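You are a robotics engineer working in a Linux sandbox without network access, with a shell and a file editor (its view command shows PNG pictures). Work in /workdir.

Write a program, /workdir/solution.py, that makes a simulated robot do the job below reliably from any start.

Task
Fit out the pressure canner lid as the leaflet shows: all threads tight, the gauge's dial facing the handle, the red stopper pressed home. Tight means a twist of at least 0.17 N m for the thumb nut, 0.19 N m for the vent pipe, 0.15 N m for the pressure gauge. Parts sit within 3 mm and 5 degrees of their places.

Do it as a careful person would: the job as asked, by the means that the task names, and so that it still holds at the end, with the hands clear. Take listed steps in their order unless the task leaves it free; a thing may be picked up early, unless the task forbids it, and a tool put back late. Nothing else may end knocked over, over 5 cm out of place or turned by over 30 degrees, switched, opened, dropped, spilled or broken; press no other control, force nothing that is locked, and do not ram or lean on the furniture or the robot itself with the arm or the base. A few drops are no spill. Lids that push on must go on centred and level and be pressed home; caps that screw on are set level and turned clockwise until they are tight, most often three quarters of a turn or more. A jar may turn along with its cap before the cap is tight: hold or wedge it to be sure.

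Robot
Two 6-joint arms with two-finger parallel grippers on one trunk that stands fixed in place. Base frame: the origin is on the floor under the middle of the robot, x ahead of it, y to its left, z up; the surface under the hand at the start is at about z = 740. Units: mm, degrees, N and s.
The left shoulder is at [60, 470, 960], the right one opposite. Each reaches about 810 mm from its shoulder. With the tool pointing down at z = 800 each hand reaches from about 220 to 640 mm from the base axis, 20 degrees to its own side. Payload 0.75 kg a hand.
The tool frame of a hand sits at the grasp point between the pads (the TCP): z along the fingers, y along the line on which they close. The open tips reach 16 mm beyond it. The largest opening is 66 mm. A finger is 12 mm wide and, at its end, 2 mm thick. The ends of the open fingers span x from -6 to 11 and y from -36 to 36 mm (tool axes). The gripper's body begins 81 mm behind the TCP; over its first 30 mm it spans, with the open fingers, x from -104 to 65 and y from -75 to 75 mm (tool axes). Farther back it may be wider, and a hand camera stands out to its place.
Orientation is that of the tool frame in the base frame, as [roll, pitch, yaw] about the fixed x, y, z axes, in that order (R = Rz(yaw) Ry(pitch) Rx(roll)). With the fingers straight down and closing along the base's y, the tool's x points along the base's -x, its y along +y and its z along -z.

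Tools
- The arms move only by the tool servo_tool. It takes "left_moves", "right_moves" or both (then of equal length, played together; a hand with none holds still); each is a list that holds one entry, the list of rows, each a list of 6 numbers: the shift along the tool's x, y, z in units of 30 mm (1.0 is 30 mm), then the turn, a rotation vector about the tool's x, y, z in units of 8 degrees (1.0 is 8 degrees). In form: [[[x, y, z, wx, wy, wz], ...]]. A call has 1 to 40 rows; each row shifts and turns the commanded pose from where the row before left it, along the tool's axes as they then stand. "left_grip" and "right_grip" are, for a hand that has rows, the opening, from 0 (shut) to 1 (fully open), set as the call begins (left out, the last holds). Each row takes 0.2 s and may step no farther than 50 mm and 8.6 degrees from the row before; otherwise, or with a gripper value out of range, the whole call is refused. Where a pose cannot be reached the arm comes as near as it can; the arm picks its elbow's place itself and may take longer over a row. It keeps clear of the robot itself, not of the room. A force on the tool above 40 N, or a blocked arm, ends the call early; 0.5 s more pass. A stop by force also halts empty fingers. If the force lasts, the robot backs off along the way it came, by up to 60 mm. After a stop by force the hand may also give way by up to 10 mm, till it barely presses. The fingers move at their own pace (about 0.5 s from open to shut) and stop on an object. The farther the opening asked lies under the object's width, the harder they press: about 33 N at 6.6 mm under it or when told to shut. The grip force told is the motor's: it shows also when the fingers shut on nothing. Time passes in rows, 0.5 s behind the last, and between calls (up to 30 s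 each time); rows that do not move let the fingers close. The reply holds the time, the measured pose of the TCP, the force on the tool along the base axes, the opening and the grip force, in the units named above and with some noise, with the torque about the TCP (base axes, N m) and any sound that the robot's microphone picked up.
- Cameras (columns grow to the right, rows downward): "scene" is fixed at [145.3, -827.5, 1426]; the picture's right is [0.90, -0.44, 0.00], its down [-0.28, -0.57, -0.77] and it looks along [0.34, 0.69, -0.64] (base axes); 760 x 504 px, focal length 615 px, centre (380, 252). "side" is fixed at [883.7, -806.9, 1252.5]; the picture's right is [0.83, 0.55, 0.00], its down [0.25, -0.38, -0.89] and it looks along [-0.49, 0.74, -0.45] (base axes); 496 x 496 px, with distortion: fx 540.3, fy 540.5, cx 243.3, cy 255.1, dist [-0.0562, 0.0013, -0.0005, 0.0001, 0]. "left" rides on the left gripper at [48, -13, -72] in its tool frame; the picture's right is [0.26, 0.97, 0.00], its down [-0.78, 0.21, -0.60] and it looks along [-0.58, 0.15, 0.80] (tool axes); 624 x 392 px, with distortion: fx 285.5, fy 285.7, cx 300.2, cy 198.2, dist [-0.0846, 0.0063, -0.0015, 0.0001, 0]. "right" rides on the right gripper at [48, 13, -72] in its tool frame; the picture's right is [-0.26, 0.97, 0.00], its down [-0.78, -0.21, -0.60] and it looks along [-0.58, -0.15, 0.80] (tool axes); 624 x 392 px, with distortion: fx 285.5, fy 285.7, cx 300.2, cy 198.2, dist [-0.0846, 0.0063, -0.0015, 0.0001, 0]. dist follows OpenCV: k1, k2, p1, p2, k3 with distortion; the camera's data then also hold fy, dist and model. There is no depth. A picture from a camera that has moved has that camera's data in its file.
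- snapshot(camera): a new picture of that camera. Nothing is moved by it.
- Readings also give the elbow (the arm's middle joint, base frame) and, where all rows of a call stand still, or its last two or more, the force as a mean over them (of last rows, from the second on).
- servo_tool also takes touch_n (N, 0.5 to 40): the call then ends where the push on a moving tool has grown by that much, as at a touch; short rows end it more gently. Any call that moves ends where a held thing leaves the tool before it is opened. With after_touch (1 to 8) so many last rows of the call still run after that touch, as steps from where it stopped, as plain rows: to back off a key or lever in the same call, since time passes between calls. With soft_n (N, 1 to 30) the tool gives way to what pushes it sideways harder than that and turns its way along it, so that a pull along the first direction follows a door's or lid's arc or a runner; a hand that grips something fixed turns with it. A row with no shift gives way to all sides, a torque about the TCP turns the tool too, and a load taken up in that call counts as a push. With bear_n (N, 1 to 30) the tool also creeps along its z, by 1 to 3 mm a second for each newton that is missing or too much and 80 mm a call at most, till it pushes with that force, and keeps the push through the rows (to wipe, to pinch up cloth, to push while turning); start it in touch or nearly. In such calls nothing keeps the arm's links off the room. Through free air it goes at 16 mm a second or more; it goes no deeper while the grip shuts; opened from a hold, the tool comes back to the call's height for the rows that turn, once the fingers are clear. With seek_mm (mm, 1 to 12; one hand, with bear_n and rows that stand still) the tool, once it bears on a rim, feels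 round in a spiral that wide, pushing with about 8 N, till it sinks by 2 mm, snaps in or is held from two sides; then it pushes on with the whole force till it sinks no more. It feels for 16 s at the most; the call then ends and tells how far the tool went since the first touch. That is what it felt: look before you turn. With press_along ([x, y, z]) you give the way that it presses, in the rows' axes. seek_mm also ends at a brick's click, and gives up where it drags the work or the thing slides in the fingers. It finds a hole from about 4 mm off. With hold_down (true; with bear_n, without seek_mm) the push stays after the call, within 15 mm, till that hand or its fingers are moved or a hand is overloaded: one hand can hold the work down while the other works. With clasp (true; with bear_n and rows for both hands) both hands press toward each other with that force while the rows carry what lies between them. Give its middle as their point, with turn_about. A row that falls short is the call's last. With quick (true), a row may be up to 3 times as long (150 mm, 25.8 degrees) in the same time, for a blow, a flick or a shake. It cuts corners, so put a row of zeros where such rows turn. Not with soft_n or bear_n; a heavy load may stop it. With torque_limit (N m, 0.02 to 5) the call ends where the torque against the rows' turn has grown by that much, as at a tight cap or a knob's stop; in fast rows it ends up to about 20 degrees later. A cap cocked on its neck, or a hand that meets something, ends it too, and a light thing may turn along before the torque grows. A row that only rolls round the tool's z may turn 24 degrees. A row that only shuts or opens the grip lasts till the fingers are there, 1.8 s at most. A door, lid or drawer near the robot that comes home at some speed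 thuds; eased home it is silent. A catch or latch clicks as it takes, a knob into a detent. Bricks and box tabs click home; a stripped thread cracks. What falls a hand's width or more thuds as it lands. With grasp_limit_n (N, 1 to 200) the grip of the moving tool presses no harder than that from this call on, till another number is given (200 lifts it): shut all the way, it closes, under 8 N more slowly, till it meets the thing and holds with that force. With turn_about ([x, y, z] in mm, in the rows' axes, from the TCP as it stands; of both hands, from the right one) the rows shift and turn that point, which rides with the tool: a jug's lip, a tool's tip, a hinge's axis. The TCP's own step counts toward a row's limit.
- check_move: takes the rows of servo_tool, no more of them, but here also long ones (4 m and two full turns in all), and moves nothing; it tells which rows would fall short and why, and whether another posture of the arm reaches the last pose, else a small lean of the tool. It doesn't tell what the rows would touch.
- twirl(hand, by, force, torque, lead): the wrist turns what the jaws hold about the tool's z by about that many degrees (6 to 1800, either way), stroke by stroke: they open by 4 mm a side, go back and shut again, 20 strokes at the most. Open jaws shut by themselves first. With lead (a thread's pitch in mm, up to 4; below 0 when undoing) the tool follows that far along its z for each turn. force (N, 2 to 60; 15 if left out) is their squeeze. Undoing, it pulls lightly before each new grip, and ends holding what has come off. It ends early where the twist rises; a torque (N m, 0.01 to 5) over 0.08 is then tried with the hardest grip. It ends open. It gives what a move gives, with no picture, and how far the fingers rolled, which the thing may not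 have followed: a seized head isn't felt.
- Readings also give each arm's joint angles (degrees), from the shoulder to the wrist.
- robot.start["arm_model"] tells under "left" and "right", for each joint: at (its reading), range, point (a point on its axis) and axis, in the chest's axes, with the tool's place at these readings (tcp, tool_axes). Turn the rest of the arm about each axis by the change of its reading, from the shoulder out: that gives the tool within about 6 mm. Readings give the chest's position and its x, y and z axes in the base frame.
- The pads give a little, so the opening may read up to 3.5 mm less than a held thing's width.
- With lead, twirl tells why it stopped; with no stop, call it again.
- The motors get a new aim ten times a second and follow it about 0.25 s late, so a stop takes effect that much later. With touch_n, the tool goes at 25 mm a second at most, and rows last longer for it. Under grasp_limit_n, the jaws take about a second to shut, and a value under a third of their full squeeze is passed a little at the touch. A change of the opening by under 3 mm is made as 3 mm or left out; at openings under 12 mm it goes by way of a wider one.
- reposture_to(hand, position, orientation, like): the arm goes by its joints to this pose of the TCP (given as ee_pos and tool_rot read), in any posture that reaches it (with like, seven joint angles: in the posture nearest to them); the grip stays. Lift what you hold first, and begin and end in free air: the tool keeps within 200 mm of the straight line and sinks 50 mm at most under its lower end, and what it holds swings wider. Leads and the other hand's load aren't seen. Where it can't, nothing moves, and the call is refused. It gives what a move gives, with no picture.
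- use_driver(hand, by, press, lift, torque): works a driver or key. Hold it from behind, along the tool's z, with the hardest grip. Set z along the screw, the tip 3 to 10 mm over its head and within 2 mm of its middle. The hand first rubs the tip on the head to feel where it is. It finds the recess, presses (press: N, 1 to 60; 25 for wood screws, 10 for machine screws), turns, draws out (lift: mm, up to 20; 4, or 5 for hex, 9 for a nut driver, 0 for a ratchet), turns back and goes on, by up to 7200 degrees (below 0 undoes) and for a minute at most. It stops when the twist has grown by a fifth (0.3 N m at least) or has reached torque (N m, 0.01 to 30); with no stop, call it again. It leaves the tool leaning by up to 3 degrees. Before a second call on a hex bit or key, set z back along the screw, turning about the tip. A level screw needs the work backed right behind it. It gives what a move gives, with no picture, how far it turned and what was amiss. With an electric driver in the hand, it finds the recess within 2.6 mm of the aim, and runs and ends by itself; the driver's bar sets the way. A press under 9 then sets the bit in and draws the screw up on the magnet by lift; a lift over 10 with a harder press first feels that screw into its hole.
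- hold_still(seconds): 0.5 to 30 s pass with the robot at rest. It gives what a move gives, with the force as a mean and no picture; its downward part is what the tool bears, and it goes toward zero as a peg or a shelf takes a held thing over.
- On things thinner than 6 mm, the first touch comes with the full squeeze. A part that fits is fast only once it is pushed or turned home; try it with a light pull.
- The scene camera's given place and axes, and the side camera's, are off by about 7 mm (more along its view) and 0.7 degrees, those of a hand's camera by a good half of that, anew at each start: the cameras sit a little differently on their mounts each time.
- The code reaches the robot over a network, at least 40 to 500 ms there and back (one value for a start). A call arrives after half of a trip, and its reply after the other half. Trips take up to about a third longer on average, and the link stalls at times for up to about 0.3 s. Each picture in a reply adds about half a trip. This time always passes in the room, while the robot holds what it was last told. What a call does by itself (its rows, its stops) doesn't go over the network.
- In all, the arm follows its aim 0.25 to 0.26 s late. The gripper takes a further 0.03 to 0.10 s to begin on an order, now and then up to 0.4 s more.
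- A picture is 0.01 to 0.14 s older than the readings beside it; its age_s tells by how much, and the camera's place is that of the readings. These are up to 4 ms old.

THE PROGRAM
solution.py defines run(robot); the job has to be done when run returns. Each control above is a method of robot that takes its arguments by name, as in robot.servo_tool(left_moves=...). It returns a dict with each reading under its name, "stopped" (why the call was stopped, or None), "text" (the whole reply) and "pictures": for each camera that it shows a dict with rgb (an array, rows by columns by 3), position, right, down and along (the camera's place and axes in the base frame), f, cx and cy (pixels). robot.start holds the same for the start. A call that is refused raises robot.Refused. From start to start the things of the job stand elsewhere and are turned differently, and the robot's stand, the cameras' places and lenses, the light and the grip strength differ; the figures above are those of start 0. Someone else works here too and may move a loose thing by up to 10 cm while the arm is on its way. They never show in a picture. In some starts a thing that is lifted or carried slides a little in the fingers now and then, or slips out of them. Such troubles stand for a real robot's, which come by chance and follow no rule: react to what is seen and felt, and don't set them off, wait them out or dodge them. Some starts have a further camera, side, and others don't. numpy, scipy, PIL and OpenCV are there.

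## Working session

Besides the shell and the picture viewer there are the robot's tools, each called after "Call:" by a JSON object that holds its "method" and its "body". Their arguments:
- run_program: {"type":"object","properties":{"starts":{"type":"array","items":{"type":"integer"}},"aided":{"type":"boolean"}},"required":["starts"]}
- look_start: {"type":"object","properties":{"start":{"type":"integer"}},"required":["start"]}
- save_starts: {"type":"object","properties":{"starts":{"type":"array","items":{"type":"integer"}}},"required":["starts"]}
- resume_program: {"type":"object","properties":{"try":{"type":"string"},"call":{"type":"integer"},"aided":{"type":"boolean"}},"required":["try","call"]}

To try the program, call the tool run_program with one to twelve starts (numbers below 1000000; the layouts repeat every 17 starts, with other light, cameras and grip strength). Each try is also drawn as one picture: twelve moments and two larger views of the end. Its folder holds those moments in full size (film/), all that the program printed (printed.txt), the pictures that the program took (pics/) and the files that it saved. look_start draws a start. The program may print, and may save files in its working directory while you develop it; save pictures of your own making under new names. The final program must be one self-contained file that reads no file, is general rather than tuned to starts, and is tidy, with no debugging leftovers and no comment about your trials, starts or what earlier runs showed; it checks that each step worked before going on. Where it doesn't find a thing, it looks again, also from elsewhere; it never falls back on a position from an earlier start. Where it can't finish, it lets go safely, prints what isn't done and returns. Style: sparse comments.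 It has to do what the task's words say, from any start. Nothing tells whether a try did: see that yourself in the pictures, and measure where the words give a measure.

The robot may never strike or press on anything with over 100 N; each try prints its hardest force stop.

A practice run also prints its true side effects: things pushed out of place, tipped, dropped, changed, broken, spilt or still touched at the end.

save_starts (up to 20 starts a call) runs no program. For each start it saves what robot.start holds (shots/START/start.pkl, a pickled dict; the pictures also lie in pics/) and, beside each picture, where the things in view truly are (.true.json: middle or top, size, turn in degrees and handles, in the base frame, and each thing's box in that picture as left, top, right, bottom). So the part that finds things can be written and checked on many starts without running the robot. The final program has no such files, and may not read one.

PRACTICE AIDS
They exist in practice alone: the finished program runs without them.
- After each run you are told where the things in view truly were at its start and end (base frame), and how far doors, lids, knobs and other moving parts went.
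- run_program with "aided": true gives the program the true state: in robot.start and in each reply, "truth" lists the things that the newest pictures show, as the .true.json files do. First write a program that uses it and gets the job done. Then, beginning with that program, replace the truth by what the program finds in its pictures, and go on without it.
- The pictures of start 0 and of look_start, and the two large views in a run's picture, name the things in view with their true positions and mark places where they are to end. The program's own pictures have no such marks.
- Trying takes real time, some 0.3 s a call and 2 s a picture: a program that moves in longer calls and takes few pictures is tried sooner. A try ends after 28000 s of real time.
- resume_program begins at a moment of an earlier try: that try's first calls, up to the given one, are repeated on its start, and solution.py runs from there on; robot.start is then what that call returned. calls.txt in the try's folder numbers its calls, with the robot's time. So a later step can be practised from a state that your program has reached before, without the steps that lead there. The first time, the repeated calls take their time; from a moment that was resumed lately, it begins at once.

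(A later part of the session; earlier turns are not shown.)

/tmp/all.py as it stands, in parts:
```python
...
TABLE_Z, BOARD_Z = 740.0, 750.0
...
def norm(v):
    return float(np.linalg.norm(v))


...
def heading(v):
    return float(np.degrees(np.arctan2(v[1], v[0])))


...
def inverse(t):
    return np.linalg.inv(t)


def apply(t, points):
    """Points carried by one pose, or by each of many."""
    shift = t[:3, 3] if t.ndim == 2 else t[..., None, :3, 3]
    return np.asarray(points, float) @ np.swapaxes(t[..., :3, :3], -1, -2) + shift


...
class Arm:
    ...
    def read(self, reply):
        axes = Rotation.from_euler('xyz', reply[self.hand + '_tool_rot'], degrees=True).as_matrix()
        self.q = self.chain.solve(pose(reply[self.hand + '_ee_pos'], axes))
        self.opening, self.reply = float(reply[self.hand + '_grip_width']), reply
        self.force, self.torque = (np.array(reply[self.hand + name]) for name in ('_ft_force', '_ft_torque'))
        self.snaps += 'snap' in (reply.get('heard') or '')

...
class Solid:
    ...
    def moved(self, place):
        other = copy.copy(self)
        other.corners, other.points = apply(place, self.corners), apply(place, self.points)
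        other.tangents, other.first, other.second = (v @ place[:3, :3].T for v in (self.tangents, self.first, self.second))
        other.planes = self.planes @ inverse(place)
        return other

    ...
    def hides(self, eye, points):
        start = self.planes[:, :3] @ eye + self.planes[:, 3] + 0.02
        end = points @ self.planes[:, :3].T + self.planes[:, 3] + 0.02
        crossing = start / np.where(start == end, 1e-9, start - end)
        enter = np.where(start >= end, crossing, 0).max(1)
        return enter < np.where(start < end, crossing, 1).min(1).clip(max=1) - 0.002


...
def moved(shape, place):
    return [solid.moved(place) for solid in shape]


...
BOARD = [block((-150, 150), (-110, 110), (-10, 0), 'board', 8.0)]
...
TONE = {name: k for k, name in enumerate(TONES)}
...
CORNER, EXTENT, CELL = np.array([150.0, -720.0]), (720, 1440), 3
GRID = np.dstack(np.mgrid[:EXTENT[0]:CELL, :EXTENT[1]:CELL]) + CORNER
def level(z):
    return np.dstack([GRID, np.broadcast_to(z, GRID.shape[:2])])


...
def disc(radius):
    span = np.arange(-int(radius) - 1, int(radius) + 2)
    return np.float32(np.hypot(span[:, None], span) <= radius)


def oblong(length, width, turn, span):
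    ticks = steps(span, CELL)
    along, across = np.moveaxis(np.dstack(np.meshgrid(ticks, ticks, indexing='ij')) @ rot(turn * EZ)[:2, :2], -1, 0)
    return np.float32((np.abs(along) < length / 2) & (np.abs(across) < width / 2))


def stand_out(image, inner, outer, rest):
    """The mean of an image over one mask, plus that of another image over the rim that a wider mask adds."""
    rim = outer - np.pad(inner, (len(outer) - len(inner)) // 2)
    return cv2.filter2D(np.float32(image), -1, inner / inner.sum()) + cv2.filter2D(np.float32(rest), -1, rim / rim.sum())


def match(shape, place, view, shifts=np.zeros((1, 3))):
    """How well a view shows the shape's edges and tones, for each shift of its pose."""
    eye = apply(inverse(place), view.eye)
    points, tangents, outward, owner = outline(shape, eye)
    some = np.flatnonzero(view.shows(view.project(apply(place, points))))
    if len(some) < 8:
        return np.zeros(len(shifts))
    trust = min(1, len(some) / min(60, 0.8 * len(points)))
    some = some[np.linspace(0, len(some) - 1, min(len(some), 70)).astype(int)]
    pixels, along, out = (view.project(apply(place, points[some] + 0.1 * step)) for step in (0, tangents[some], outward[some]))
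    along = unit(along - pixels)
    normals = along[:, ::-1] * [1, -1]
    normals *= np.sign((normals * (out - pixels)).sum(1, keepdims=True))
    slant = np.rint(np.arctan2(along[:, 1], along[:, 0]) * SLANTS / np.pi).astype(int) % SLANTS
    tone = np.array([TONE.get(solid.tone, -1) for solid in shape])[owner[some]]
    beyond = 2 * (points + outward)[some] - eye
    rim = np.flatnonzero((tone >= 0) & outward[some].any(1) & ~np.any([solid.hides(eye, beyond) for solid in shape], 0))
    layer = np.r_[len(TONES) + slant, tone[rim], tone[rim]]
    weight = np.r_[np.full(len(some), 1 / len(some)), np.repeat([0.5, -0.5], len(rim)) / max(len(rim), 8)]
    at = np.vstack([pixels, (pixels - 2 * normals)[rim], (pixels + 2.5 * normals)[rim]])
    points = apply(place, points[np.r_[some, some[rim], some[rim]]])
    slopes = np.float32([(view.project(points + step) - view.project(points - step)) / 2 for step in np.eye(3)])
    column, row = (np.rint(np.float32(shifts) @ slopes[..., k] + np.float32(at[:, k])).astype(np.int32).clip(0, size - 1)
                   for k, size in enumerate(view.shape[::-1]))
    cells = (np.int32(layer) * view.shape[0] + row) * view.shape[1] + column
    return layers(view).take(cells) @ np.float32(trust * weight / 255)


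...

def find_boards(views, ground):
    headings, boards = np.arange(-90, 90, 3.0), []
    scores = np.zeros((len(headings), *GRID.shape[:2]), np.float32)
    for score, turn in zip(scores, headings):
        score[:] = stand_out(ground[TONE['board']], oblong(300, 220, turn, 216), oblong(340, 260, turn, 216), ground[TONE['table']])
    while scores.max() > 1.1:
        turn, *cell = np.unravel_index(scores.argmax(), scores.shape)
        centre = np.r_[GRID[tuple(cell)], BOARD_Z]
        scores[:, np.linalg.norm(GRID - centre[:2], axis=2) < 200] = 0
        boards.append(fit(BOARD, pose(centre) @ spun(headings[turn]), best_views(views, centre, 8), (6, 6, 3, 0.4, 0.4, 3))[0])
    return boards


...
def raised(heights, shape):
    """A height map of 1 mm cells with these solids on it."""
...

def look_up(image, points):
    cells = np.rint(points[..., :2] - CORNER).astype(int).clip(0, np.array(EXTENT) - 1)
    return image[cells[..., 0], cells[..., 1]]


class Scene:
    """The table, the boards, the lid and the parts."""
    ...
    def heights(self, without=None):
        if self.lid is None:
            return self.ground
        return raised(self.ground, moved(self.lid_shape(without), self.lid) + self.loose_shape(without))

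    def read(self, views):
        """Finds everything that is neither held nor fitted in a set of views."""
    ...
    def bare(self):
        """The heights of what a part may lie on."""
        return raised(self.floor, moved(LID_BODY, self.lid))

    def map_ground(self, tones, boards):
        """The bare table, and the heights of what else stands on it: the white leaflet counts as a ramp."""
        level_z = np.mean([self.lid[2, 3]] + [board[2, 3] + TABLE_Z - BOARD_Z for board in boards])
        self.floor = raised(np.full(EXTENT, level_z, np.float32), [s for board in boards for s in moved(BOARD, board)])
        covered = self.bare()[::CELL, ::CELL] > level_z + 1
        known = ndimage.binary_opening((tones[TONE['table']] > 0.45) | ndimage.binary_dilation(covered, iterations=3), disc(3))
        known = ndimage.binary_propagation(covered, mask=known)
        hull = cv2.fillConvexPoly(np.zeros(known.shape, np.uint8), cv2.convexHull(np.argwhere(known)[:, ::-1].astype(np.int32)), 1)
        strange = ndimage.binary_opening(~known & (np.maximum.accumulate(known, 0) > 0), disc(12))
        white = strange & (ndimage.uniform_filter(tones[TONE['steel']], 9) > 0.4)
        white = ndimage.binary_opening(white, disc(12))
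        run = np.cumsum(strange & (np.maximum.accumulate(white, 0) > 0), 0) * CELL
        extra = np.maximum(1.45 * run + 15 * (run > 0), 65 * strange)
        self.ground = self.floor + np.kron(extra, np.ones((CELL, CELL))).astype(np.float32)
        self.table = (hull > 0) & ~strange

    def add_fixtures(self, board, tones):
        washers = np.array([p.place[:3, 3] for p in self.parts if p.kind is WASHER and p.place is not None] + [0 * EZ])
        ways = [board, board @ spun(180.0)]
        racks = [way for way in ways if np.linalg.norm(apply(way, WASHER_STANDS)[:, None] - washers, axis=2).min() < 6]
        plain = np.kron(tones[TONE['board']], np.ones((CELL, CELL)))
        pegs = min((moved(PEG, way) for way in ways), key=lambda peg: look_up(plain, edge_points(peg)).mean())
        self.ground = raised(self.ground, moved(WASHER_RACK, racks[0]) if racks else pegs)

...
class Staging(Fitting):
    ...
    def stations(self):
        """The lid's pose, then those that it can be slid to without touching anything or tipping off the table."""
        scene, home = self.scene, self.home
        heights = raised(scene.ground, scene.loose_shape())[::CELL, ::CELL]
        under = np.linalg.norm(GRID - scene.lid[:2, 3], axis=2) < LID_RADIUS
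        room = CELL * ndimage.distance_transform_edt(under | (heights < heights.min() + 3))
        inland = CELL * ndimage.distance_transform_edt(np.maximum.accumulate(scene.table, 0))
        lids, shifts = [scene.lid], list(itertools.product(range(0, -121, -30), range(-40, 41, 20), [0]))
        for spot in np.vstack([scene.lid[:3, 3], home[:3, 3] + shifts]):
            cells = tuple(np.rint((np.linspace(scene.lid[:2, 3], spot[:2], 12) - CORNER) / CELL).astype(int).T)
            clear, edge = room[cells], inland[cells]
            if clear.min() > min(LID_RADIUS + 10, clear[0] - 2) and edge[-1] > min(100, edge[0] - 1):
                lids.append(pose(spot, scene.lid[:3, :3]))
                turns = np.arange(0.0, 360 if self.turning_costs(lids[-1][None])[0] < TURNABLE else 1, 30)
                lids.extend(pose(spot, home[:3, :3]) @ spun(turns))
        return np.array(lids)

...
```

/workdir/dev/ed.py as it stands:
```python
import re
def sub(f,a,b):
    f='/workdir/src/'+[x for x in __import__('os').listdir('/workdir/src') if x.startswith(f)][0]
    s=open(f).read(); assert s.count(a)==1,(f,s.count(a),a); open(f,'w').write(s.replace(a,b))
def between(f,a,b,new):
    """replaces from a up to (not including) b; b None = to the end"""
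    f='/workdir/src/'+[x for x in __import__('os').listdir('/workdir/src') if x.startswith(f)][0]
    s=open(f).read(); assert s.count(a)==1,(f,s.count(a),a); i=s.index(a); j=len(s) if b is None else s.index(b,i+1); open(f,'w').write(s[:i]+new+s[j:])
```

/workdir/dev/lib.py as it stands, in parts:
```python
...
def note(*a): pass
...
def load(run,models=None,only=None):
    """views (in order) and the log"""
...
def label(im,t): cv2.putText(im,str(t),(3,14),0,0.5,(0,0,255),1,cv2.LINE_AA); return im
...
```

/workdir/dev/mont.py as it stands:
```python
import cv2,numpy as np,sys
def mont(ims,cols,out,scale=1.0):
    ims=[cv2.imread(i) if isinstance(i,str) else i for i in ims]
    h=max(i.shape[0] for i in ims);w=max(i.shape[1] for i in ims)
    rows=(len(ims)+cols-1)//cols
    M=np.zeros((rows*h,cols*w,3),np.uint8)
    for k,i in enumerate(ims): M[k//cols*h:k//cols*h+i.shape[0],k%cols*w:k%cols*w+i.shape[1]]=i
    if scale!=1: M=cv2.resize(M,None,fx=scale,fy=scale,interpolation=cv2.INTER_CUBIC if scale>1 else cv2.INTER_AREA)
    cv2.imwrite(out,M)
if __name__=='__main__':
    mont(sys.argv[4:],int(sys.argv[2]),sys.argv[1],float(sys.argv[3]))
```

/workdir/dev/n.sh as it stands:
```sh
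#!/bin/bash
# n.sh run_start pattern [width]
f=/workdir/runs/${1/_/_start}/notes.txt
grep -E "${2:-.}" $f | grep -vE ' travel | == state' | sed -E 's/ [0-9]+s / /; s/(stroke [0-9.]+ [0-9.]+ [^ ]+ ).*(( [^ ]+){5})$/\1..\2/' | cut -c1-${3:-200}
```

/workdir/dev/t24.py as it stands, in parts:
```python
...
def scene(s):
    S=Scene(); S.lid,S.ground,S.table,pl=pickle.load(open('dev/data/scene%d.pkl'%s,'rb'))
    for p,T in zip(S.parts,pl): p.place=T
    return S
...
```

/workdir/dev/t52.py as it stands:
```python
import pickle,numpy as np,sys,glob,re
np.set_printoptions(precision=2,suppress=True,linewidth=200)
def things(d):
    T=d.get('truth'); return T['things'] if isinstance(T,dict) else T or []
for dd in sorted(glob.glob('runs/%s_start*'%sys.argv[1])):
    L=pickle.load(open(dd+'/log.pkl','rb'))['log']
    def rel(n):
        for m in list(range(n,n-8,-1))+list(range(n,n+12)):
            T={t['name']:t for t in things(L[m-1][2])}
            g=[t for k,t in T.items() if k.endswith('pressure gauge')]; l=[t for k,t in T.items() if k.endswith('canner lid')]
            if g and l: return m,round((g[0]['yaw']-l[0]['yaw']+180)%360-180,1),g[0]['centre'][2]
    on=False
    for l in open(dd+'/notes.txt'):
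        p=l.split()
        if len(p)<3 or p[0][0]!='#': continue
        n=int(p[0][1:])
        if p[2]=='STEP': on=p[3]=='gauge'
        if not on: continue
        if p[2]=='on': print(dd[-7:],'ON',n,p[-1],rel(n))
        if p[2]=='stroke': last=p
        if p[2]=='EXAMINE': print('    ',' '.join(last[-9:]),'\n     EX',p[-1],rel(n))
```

```bash
cd /workdir; cat > dev/t60.py <<'E'
exec(open('/workdir/dev/lib.py').read())
for f in sorted(glob.glob('dev/data/votes_*.pkl'))[::3]+['dev/data/votes_028_22.pkl']:
    D=pickle.load(open(f,'rb')); t=D['tones'].astype(np.float32); b,tb,st,e=t[TONE['board']],t[TONE['table']],t[TONE['steel']],ndimage.uniform_filter(t[-1],11); o=''
    for B in D['boards']:
        P=np.abs(apply(inverse(B),level(750))); i=(P[...,0]<150)&(P[...,1]<110); r=(P[...,0]<170)&(P[...,1]<130)&~i
        o+=' | %s %4.0f in b%.2f e%.2f rim t%.2f s%.2f b%.2f'%(B[:2,3].round(),heading(B[:3,0]),b[i].mean(),e[i].mean(),tb[r].mean(),st[r].mean(),b[r].mean())
    print(f[15:-4],o)
E
python3 dev/t60.py
```

```text
023_0  | [505. 178.]   -0 in b0.83 e0.54 rim t0.69 s0.03 b0.07 | [ 504. -382.]   -0 in b0.76 e0.46 rim t0.76 s0.08 b0.03
023_3  | [514. 281.]    0 in b0.85 e0.42 rim t0.71 s0.06 b0.09 | [ 514. -281.]   -0 in b0.68 e0.36 rim t0.55 s0.26 b0.08
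025_12  | [458. 289.]   -2 in b0.83 e0.53 rim t0.67 s0.03 b0.09 | [ 458. -280.]    0 in b0.81 e0.40 rim t0.65 s0.12 b0.05
027_10  | [ 500. -286.]   -1 in b0.82 e0.44 rim t0.68 s0.06 b0.10 | [507. 275.]   -1 in b0.78 e0.44 rim t0.66 s0.03 b0.12
027_9  | [ 457. -332.]   -3 in b0.78 e0.49 rim t0.74 s0.08 b0.05 | [455. 234.]    0 in b0.81 e0.52 rim t0.59 s0.05 b0.06
028_22  | [437. 257.]    7 in b0.82 e0.44 rim t0.81 s0.01 b0.07 | [ 448. -338.]   -3 in b0.82 e0.40 rim t0.78 s0.08 b0.04 | [ 141. -352.]  -90 in b0.55 e0.60 rim t0.47 s0.10 b0.23
028_31  | [501. 285.]    1 in b0.87 e0.45 rim t0.60 s0.05 b0.08 | [ 509. -275.]    1 in b0.72 e0.42 rim t0.61 s0.17 b0.05
s0  | [ 504. -382.]   -0 in b0.78 e0.46 rim t0.75 s0.09 b0.03 | [505. 178.]   -0 in b0.83 e0.54 rim t0.69 s0.04 b0.05
s11  | [ 498. -370.]   -2 in b0.83 e0.44 rim t0.70 s0.12 b0.06 | [499. 178.]   -1 in b0.88 e0.47 rim t0.62 s0.05 b0.08
s14  | [502. 284.]    1 in b0.86 e0.43 rim t0.69 s0.05 b0.11 | [ 509. -277.]    1 in b0.81 e0.39 rim t0.71 s0.09 b0.06
s2  | [ 457. -282.]    0 in b0.83 e0.39 rim t0.68 s0.08 b0.10 | [457. 278.]   -0 in b0.79 e0.49 rim t0.63 s0.03 b0.14
s5  | [437. 258.]    7 in b0.87 e0.39 rim t0.82 s0.03 b0.06 | [ 449. -337.]   -3 in b0.59 e0.34 rim t0.70 s0.18 b0.04
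s8  | [ 506. -286.]   -1 in b0.82 e0.43 rim t0.74 s0.07 b0.06 | [511. 263.]   -3 in b0.76 e0.54 rim t0.66 s0.03 b0.09
028_22  | [437. 257.]    7 in b0.82 e0.44 rim t0.81 s0.01 b0.07 | [ 448. -338.]   -3 in b0.82 e0.40 rim t0.78 s0.08 b0.04 | [ 141. -352.]  -90 in b0.55 e0.60 rim t0.47 s0.10 b0.23
```

```bash
cd /workdir; cat > /tmp/p4.py <<'E'
exec(open('/workdir/dev/ed.py').read())
between('g_','    def map_ground','    def add_fixtures','''    def map_ground(self, tones, boards):
        """The bare table, pale where it glares, and the heights of what else stands on it: the leaflet counts as a ramp."""
        level_z = np.mean([self.lid[2, 3]] + [board[2, 3] + TABLE_Z - BOARD_Z for board in boards])
        self.floor = raised(np.full(EXTENT, level_z, np.float32), [s for board in boards for s in moved(BOARD, board)])
        covered = self.bare()[::CELL, ::CELL] > level_z + 1
        pale, busy = tones[TONE['steel']], ndimage.uniform_filter(tones[-1], 11)
        known = (tones[TONE['table']] + pale * (busy < 0.2) > 0.45) | ndimage.binary_dilation(covered, iterations=3)
        known = ndimage.binary_propagation(covered, mask=ndimage.binary_opening(known, disc(3)))
        corners = cv2.convexHull(np.argwhere(known)[:, ::-1].astype(np.int32))
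        hull = cv2.fillConvexPoly(np.zeros(known.shape, np.uint8), corners, 1)
        strange = ndimage.binary_opening(~known & beyond(known), disc(12))
        white = ndimage.label(ndimage.binary_opening(strange & (ndimage.uniform_filter(pale, 9) > 0.4), disc(12)))[0]
        leaflet = (white > 0) & (white == np.bincount(white.ravel(), (busy * (white > 0)).ravel()).argmax())
        run = np.cumsum(strange & beyond(leaflet), 0) * CELL
        extra = np.maximum(1.45 * run + 15 * (run > 0), 65 * strange)
        self.ground = self.floor + np.kron(extra, np.ones((CELL, CELL))).astype(np.float32)
        self.table = (hull > 0) & ~strange

''')
sub('g_','''def look_up(''','''def beyond(cells):
    """These cells of the grid, and all that lie behind one of them."""
    return np.maximum.accumulate(cells, 0)


def look_up(''')
sub('l_','np.maximum.accumulate(scene.table, 0)','beyond(scene.table)')
sub('f_','''    beyond = 2 * (points + outward)[some] - eye
''','''    past = 2 * (points + outward)[some] - eye
''')
sub('f_','solid.hides(eye, beyond)','solid.hides(eye, past)')
sub('f_','''    return cv2.filter2D(np.float32(image), -1, inner / inner.sum()) + cv2.filter2D(np.float32(rest), -1, rim / rim.sum())
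''','''    return sum(cv2.filter2D(np.float32(values), -1, mask / mask.sum(), borderType=cv2.BORDER_CONSTANT)
               for values, mask in ((image, inner), (rest, rim)))
''')
between('f_','def find_boards','        turn, *cell','''def find_boards(views, ground):
    headings, boards = np.arange(-90, 90, 3.0), []
    wood, around = ground[TONE['board']], ground[TONE['table']] + ground[TONE['steel']]
    scores = np.zeros((len(headings), *GRID.shape[:2]), np.float32)
    for score, turn in zip(scores, headings):
        score[:] = stand_out(wood, oblong(300, 220, turn, 216), oblong(340, 260, turn, 216), around)
    while scores.max() > 1.15:
        note('board', scores.max())
''')
E
python3 /tmp/p4.py; cat > dev/t61.py <<'E'
exec(open('/workdir/dev/lib.py').read())
ims=[];R=[]
for f in sorted(glob.glob('dev/data/votes_*.pkl')):
    D=pickle.load(open(f,'rb')); t=D['tones'].astype(np.float32)
    headings=np.arange(-90,90,6.0); scores=np.array([stand_out(t[TONE['board']], oblong(300, 220, k, 216), oblong(340, 260, k, 216), t[TONE['table']]+t[TONE['steel']]) for k in headings]); o=[]
    for _ in range(3):
        turn,*cell=np.unravel_index(scores.argmax(),scores.shape); o.append(scores.max()); scores[:, np.linalg.norm(GRID-GRID[tuple(cell)],axis=2)<200]=-9
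    R.append(o)
    sc=Scene(); sc.lid=D['lid']; sc.map_ground(t,D['boards'][:2]); h=sc.heights()[::3,::3]
    im=cv2.applyColorMap(np.uint8(np.clip((h-735)*3,0,255)),cv2.COLORMAP_TURBO); im[~sc.table&(h<745)]=0
    ims.append(label(cv2.resize(im[::-1,::-1],None,fx=.7,fy=.7,interpolation=cv2.INTER_AREA),f[15:-4]))
print(np.min(R,0),np.max(R,0))
while len(ims)%5: ims.append(0*ims[0])
cv2.imwrite('v/a.png',np.vstack([np.hstack(ims[k:k+5]) for k in range(0,len(ims),5)]))
E
python3 dev/t61.py
```

```text
[1.5  1.38 0.97] [1.72 1.63 1.06]
```

View /workdir/v/a.png

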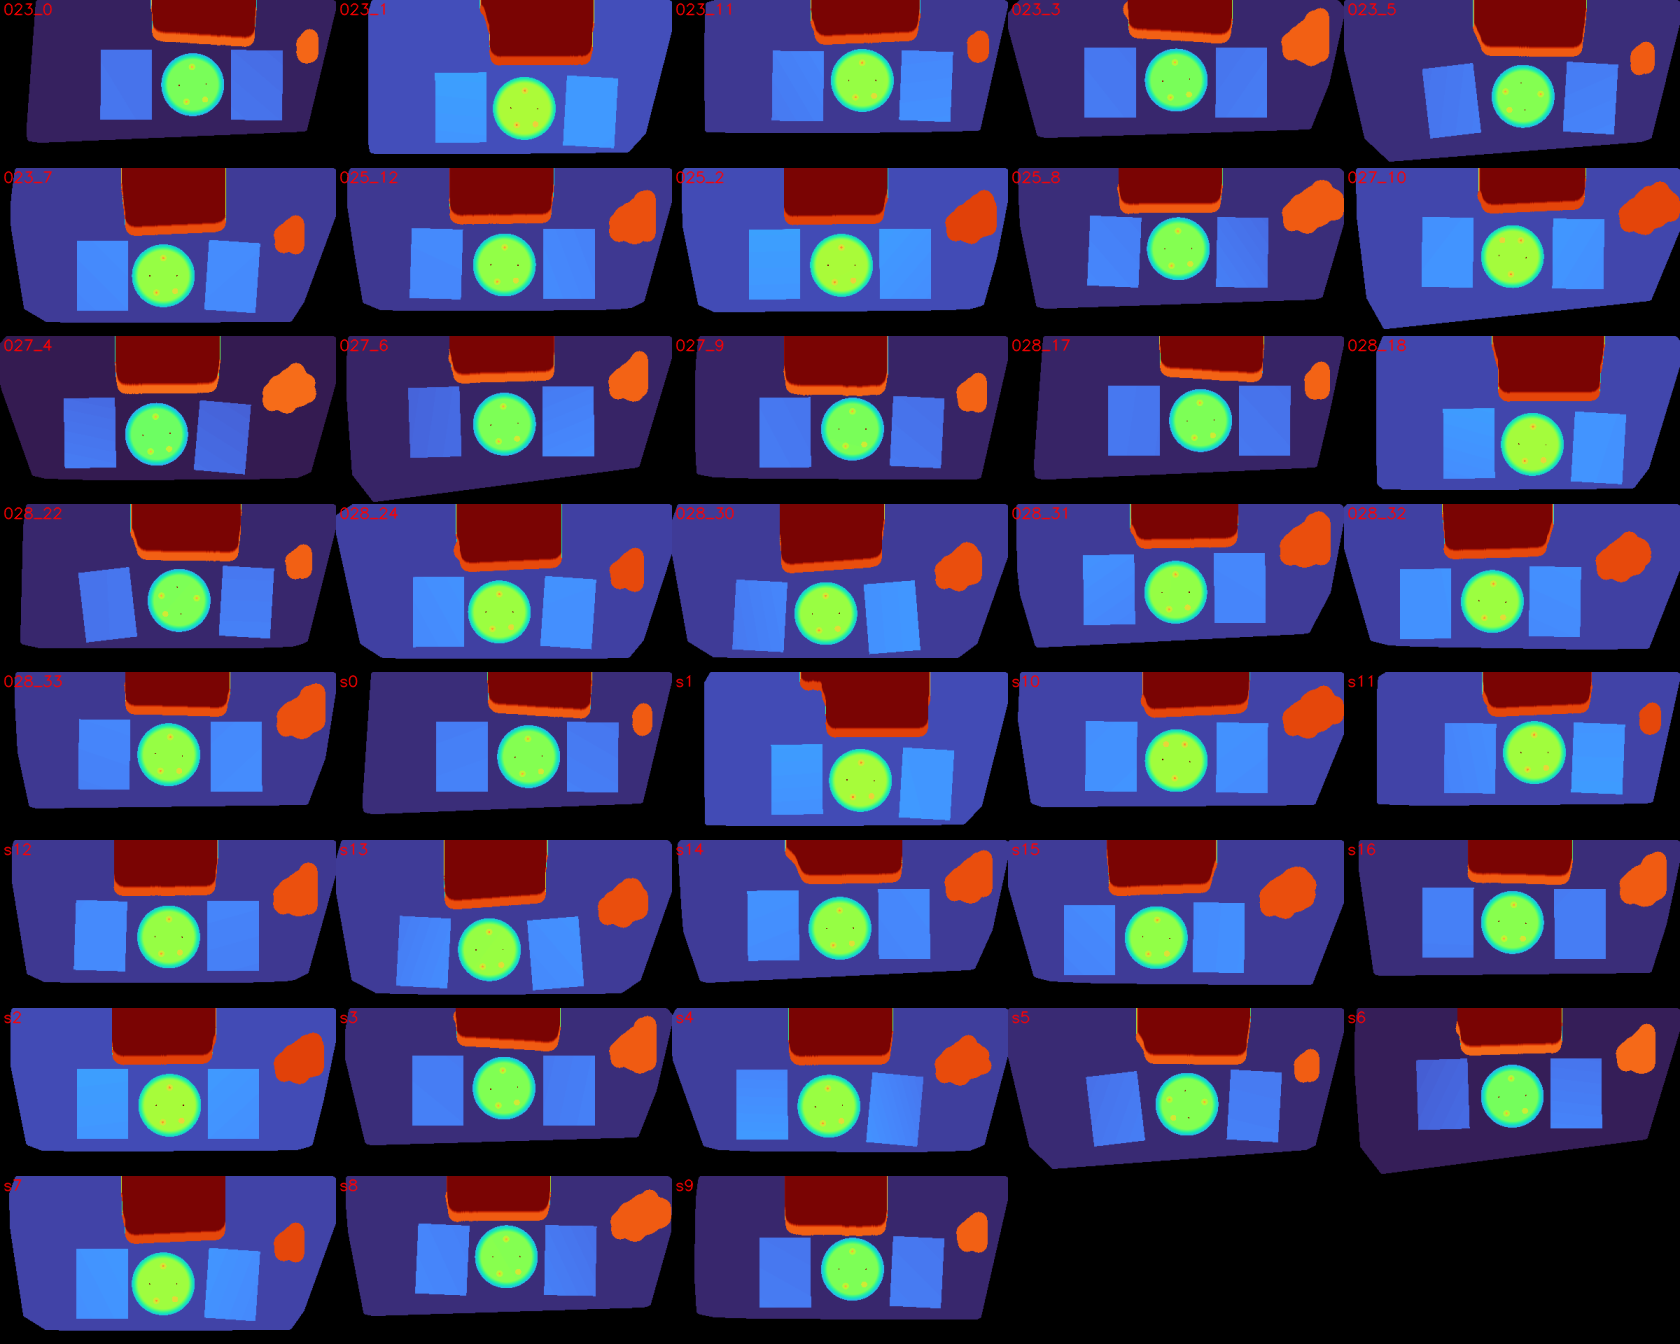

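```bash
cd /workdir; cat > /tmp/p5.py <<'E'
exec(open('/workdir/dev/ed.py').read())
sub('g_','''        pale, busy = tones[TONE['steel']], ndimage.uniform_filter(tones[-1], 11)
        known = (tones[TONE['table']] + pale * (busy < 0.2) > 0.45) | ndimage.binary_dilation(covered, iterations=3)
''','''        table, pale, busy = tones[TONE['table']], tones[TONE['steel']], ndimage.uniform_filter(tones[-1], 11)
        glare = pale * (busy < 0.2) * (ndimage.median_filter(table, 7) > 0.08)
        known = (table + glare > 0.45) | ndimage.binary_dilation(covered, iterations=3)
''')
sub('f_','> 1.15:','> 1.2:')
E
python3 /tmp/p5.py; sed -i 's/fx=.7,fy=.7/fx=.5,fy=.5/' dev/t61.py; python3 dev/t61.py
```

```text
[1.5  1.38 0.97] [1.72 1.63 1.06]
```

View /workdir/v/a.png

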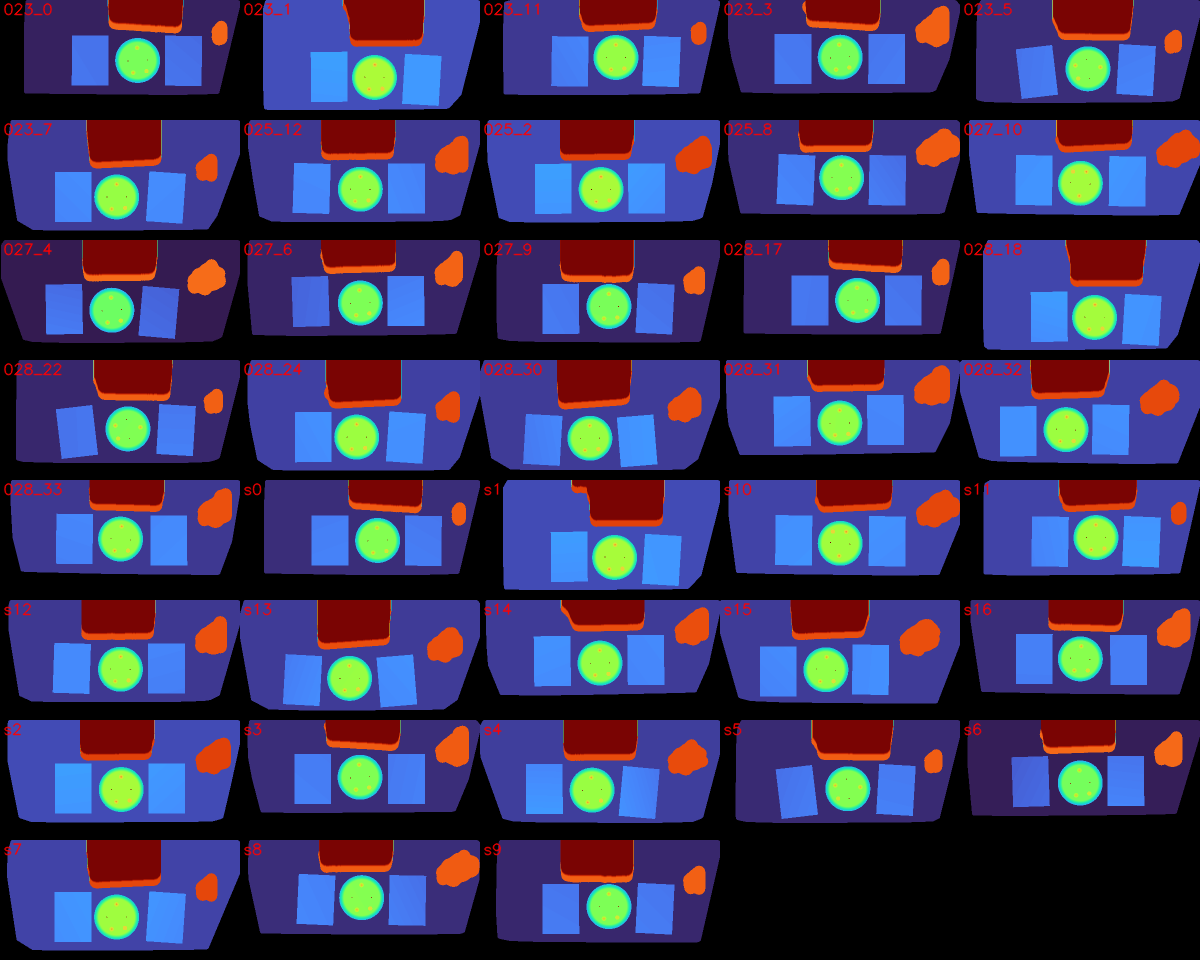

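```bash
cd /workdir; cat > /tmp/p6.py <<'E'
exec(open('/workdir/dev/ed.py').read())
sub('g_','65 * strange)','65 * (strange & (pale * (busy < 0.2) < 0.6)))')
E
python3 /tmp/p6.py; for s in 30 31 32 33 17 18 22 24; do echo "== $s"; dev/n.sh 028_$s 'TROUBLE|TIGHT|REFUSED|!! [^N]|insert .* [2-6] \[|put down|draw' 130 | grep -v 'no grasp'; dev/n.sh 028_$s ' press [0-9]' | tail -1; done; python3 dev/t52.py 028; python3 - <<'E'
import glob,re
for d in sorted(glob.glob('/workdir/runs/028_start*')):
    last=None
    for l in open(d+'/notes.txt'):
        p=l.split()
        if len(p)<3: continue
        if p[2]=='STEP': st=p[-1]
        if p[2]=='stroke': last=p
        if p[2]=='==' and last:
            if st!='gauge': print(d[-2:],st,' '.join(last[5:][-6:]))
            last=None
E
```

```text
== 30
#598 !! stopped in row 9 (left hand): the held thing left the tool; the commanded pose is now the measured one 
#598 TROUBLE stopped in row 9 (left hand): the held thing left the tool; the commanded pose is now the measured one
#1029 insert stopper 2 [1.0 -0.2 4.4] [2.2 -1.7 1.8] [2.1 -2.0 1.0] [1.8 -2.1 0.9] [1.8 -2.2 0.9] [2.1 -2.1 15.5]
#1041 insert stopper 3 [-1.1 1.5 2.8] [-0.7 1.6 0.2] [-0.8 0.2 -0.2] [-1.0 -0.1 -0.5] [-1.6 -0.4 -0.9] [-0.3 2.5 13.9]
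#1051 insert stopper 4 [-1.5 -0.9 2.1] [-1.1 -1.8 1.2] [-0.7 -2.5 0.7] [-0.8 -2.4 0.6] [-0.8 -2.5 0.6] [1.0 2.7 15.8]
#1058 insert stopper 5 [2.0 1.1 2.1] [1.9 0.7 1.9] [2.4 -1.0 1.1] [2.2 -1.2 1.0] [1.9 -1.6 1.0] [-4.3 8.7 13.1]
#1069 insert stopper 6 [-2.2 0.2 4.7] [-2.3 0.8 0.2] [-2.4 1.2 -1.1] [-1.8 0.1 -1.1] [-1.8 0.0 -1.3] [-2.6 4.9 13.2]
#1093 press 5 [0.2 0.5 -1.8] [-1.6 2.2 11.3]
== 31
#1097 press 19 [1.7 0.6 -0.4] [1.7 1.1 21.6]
== 32
#598 insert washer of the vent 2 [0.7 1.7 3.8] [-0.1 1.7 0.6] [0.9 0.9 -2.8] [1.0 0.9 -7.1] [1.2 0.7 -10.9] [-10.2 14.3 2.1]
#1043 press 15 [-1.1 -1.4 -0.5] [-2.5 0.1 17.1]
== 33
== 17
#168 put down thumb nut 1.11 [357.0 0.0 737.4] 0.00
#1059 press 19 [-0.4 0.5 -0.8] [4.4 5.7 22.9]
== 18
#144 put down thumb nut 0.86 [285.0 36.0 741.4] 0.00
#336 put down thumb nut 1.43 [276.0 27.0 741.4] 0.00
#555 insert washer of the vent 2 [0.9 1.4 2.2] [1.7 -0.7 2.4] [1.3 0.3 -0.4] [1.2 0.5 -1.9] [1.4 0.4 -2.0] [-6.4 11.7 11.3]
#564 insert washer of the vent 3 [-1.5 -0.4 3.7] [-1.6 0.0 1.7] [-0.8 -0.5 -1.9] [-1.0 -0.4 -6.1] [-1.0 -0.0 -9.2] [1.1 -2.7 4.4]
#1108 press 5 [1.2 -0.3 -1.2] [2.4 2.1 9.2]
== 22
#977 press 5 [-0.6 -0.1 -0.6] [6.1 7.9 11.1]
== 24
#979 press 19 [1.6 -0.8 -0.9] [3.5 4.5 21.5]
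start17 ON 865 -0.87 (865, -1.0, 829.0)
     32:0.06 16:0.21 14:0.29 12:0.27 10:0.32 8:0.30 7:0.31 5:0.31 2:0.33 
     EX 1.81 (1001, 1.0, 823.0)
start18 ON 858 -0.96 (858, -1.0, 829.0)
     16:0.23 14:0.22 12:0.24 11:0.26 9:0.33 7:0.31 5:0.31 3:0.31 1:0.32 
     EX 0.85 (1006, 1.0, 823.0)
start22 ON 807 -0.08 (807, 0.0, 829.0)
     16:0.26 14:0.25 12:0.28 10:0.28 9:0.34 6:0.30 4:0.35 2:0.35 0:0.31 
     EX 0.40 (930, 0.0, 823.0)
start24 ON 772 -1.05 (772, 0.0, 829.0)
     17:0.27 15:0.26 13:0.25 11:0.24 9:0.34 7:0.34 5:0.31 3:0.39 1:0.39 
     EX -0.10 (900, 0.0, 823.0)
start30 ON 804 -1.21 (804, -1.0, 829.0)
     25:0.14 16:0.19 14:0.27 12:0.26 10:0.21 8:0.28 6:0.35 5:0.35 2:0.34 
     EX 1.12 (928, 1.0, 823.0)
start31 ON 876 -1.78 (876, 0.0, 829.0)
     63:0.09 19:0.15 13:0.24 11:0.30 9:0.38 8:0.27 6:0.33 4:0.33 1:0.31 
     EX -0.20 (996, 0.0, 823.0)
start32 ON 795 -0.94 (795, 0.0, 829.0)
     16:0.24 14:0.22 12:0.29 10:0.28 8:0.26 6:0.30 4:0.30 3:0.34 2:0.47 
     EX 0.64 (918, 1.0, 823.0)
17 nut -4:0.14 -6:0.17 -8:0.22 -10:0.23 -11:0.28 -13:0.34
17 nut 2:0.19 0:0.19 -2:0.23 -4:0.24 -5:0.32 -7:0.38
17 pipe 51:0.24 48:0.14 46:0.06 16:0.25 14:0.32 13:0.41
18 nut -4:0.15 -6:0.15 -12:0.23 -14:0.29 -15:0.29 -17:0.34
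18 nut -10:0.17 -12:0.24 -14:0.17 -16:0.26 -17:0.30 -19:0.33
18 pipe 60:0.12 15:0.12 9:0.10 4:0.23 3:0.28 1:0.37
22 nut 55:0.04 16:0.10 9:0.12 4:0.26 2:0.33 1:0.36
22 nut 9:0.03 4:0.15 2:0.26 -0:0.21 -2:0.31 -3:0.36
22 pipe 0:0.12 -2:0.16 -4:0.18 -5:0.29 -7:0.29 -8:0.42
24 nut -7:0.11 -12:0.17 -14:0.20 -16:0.26 -18:0.30 -19:0.32
24 nut -4:0.14 -6:0.19 -8:0.22 -10:0.27 -11:0.28 -13:0.35
24 pipe 9:0.11 4:0.19 2:0.16 1:0.30 -1:0.25 -3:0.37
30 nut 12:0.23 10:0.21 8:0.27 6:0.26 4:0.31 3:0.31
30 nut -12:0.15 -15:0.13 -20:0.19 -22:0.19 -24:0.30 -25:0.32
30 pipe -7:0.11 -13:0.10 -18:0.19 -20:0.26 -21:0.31 -23:0.37
31 nut -20:0.21 -22:0.26 -24:0.26 -26:0.29 -27:0.29 -29:0.32
31 nut -1:0.18 -2:0.16 -5:0.02 -7:0.11 -12:0.32 -13:0.32
31 pipe 2:0.19 0:0.24 -1:0.27 -3:0.30 -5:0.34 -6:0.39
32 nut -6:0.17 -8:0.25 -10:0.21 -12:0.27 -14:0.31 -16:0.33
32 nut 15:0.11 10:0.16 8:0.22 6:0.23 5:0.32 3:0.34
32 pipe 15:0.07 10:0.21 8:0.23 6:0.27 5:0.35 3:0.34
33 nut 16:0.07 10:0.08 4:0.19 3:0.26 1:0.29 -1:0.36
33 nut 0:0.19 -2:0.17 -3:0.26 -5:0.22 -7:0.23 -9:0.36
33 pipe 2:0.19 0:0.25 -2:0.29 -3:0.30 -5:0.33 -7:0.38
```

```bash
cd /workdir && ls && ls dev src && wc -l src/*.py && cat dev/mk.sh dev/e15.py dev/rec.py
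```

```text
dev
pics
runs
shots
solution.py
src
start0
v
dev:
aims.py
base0.py
cal7.py
cal_7.pkl
cal_all.py
calls.py
cam.py
data
e10.py
e11.py
e12.py
e13.py
e14.py
e15.py
e16.py
e17.py
e5.py
e6.py
e7.py
e8.py
e9.py
ed.py
f.sh
fit1.py
kin.py
lib.py
lint.py
mk.sh
mont.py
n.sh
par.sh
rec.py
sfm.py
show.py
src_022
src_023
src_027
src_028
t1.py
t10.py
t11.py
t12.py
t13.py
t14.py
t15.py
t16.py
t17.py
t18.py
t19.py
t2.py
t20.py
t21.py
t22.py
t23.py
t24.py
t25.py
t26.py
t27.py
t28.py
t29.py
t3.py
t30.py
t31.py
t32.py
t33.py
t34.py
t35.py
t36.py
t37.py
t38.py
t39.py
t4.py
t40.py
t41.py
t42.py
t43.py
t44.py
t45.py
t46.py
t47.py
t48.py
t49.py
t5.py
t50.py
t51.py
t52.py
t53.py
t54.py
t55.py
t56.py
t57.py
t58.py
t59.py
t6.py
t60.py
t61.py
t7.py
t8.py
t9.py
truth.py
txt.py
x.py

src:
a_base.py
b_calib.py
c_arm.py
d_shapes.py
e_parts.py
f_finder.py
g_scene.py
h_plan.py
i_bench.py
j_handling.py
k_fitting.py
l_staging.py
m_job.py
   186 src/a_base.py
   197 src/b_calib.py
   187 src/c_arm.py
   172 src/d_shapes.py
    79 src/e_parts.py
   259 src/f_finder.py
   134 src/g_scene.py
   186 src/h_plan.py
   209 src/i_bench.py
   213 src/j_handling.py
   255 src/k_fitting.py
   158 src/l_staging.py
   157 src/m_job.py
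  2392 total
#!/bin/bash
cd /workdir; cat src/*.py dev/rec.py "$@" > solution.py; python3 -c "import ast;ast.parse(open('solution.py').read())"
def experiment(r):
    b=Job(r); b.work(); print('done',len(b.done))


import pickle, time, traceback
class Rec:
    def __init__(s, robot):
        s.r=robot; s.start=robot.start; s.Refused=robot.Refused; s.log=[]; s.n=0; s.notes=[]; s.clock=0; s.lines=[]; s.kept=[]
    def __getattr__(s, name):
        def f(**k):
            s.n+=1
            r=getattr(s.r,name)(**k)
            d={a:b for a,b in r.items() if a not in('pictures',)}
            d['pictures']={c:{a:b for a,b in p.items() if a!='rgb'} for c,p in r.get('pictures',{}).items()}
            s.log.append((name,k,d)); s.lastreply=r; s.clock=r.get('clock',s.clock)
            if r.get('stopped') or sounds(r): note('!!',r.get('stopped'),sounds(r))
            return r
        return f
    def save(s):
        pickle.dump(dict(log=s.log,notes=s.notes,kept=s.kept,start={a:b for a,b in s.start.items() if a!='pictures'}),open('log.pkl','wb'))
        open('notes.txt','w').write('\n'.join(s.lines)+'\n')
REC=None
def fmt(x):
    if isinstance(x,(float,np.floating)): return '%.2f'%x
    if isinstance(x,np.ndarray): return '['+' '.join('%.1f'%v for v in x.ravel())+']'
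    return str(x)
def note(*a):
    t=' '.join(map(fmt,a))
    if REC is None: print(t)
    else: REC.lines.append('#%d %.0fs %s'%(REC.n,REC.clock,t))
def keep(view,shape,place):
    if REC is not None: REC.kept.append((REC.n,view.project(apply(place,outline(shape,apply(inverse(place),view.eye))[0])).astype(np.float32),place,view.camera))
def sounds(reply):
    return ''.join(l for l in reply['text'].split('\n') if 'sound' in l.lower() or 'heard' in l.lower())
def stash(b,tag):
    """state for resuming"""
    robots=[a.robot for a in b.arms]; replies=[a.reply for a in b.arms]
    st=dict(arms=[dict(values=a.model.values,off=a.model.camera_offset,grey=a.model.grey,band=a.friction.band.copy(),aim=a.aim.copy(),parked=a.parked) for a in b.arms],
            lid=b.scene.lid,parts=[(p.place,p.on_lid,p.arm and p.arm.hand,p.in_hand,p.hand and p.hand.width) for p in b.scene.parts],home=getattr(b,'home',None))
    if not any(n[1]=='ground' for n in REC.notes): REC.notes.append((REC.n,'ground',b.scene.ground.astype(np.float16),b.scene.table,b.scene.floor.astype(np.float16)))
    REC.notes.append((REC.n,'state',tag,st)); note('== state',tag)
np.set_printoptions(precision=2,suppress=True,linewidth=220)
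def run(robot):
    global REC
    r=REC=Rec(robot); t=time.time()
    try: experiment(r)
    except Exception: note(traceback.format_exc()); print(traceback.format_exc()[-700:])
    finally: r.save(); print('calls',r.n,'clock %.0f real %.0f cpu %.0f'%(r.clock,time.time()-t,time.process_time()))
```

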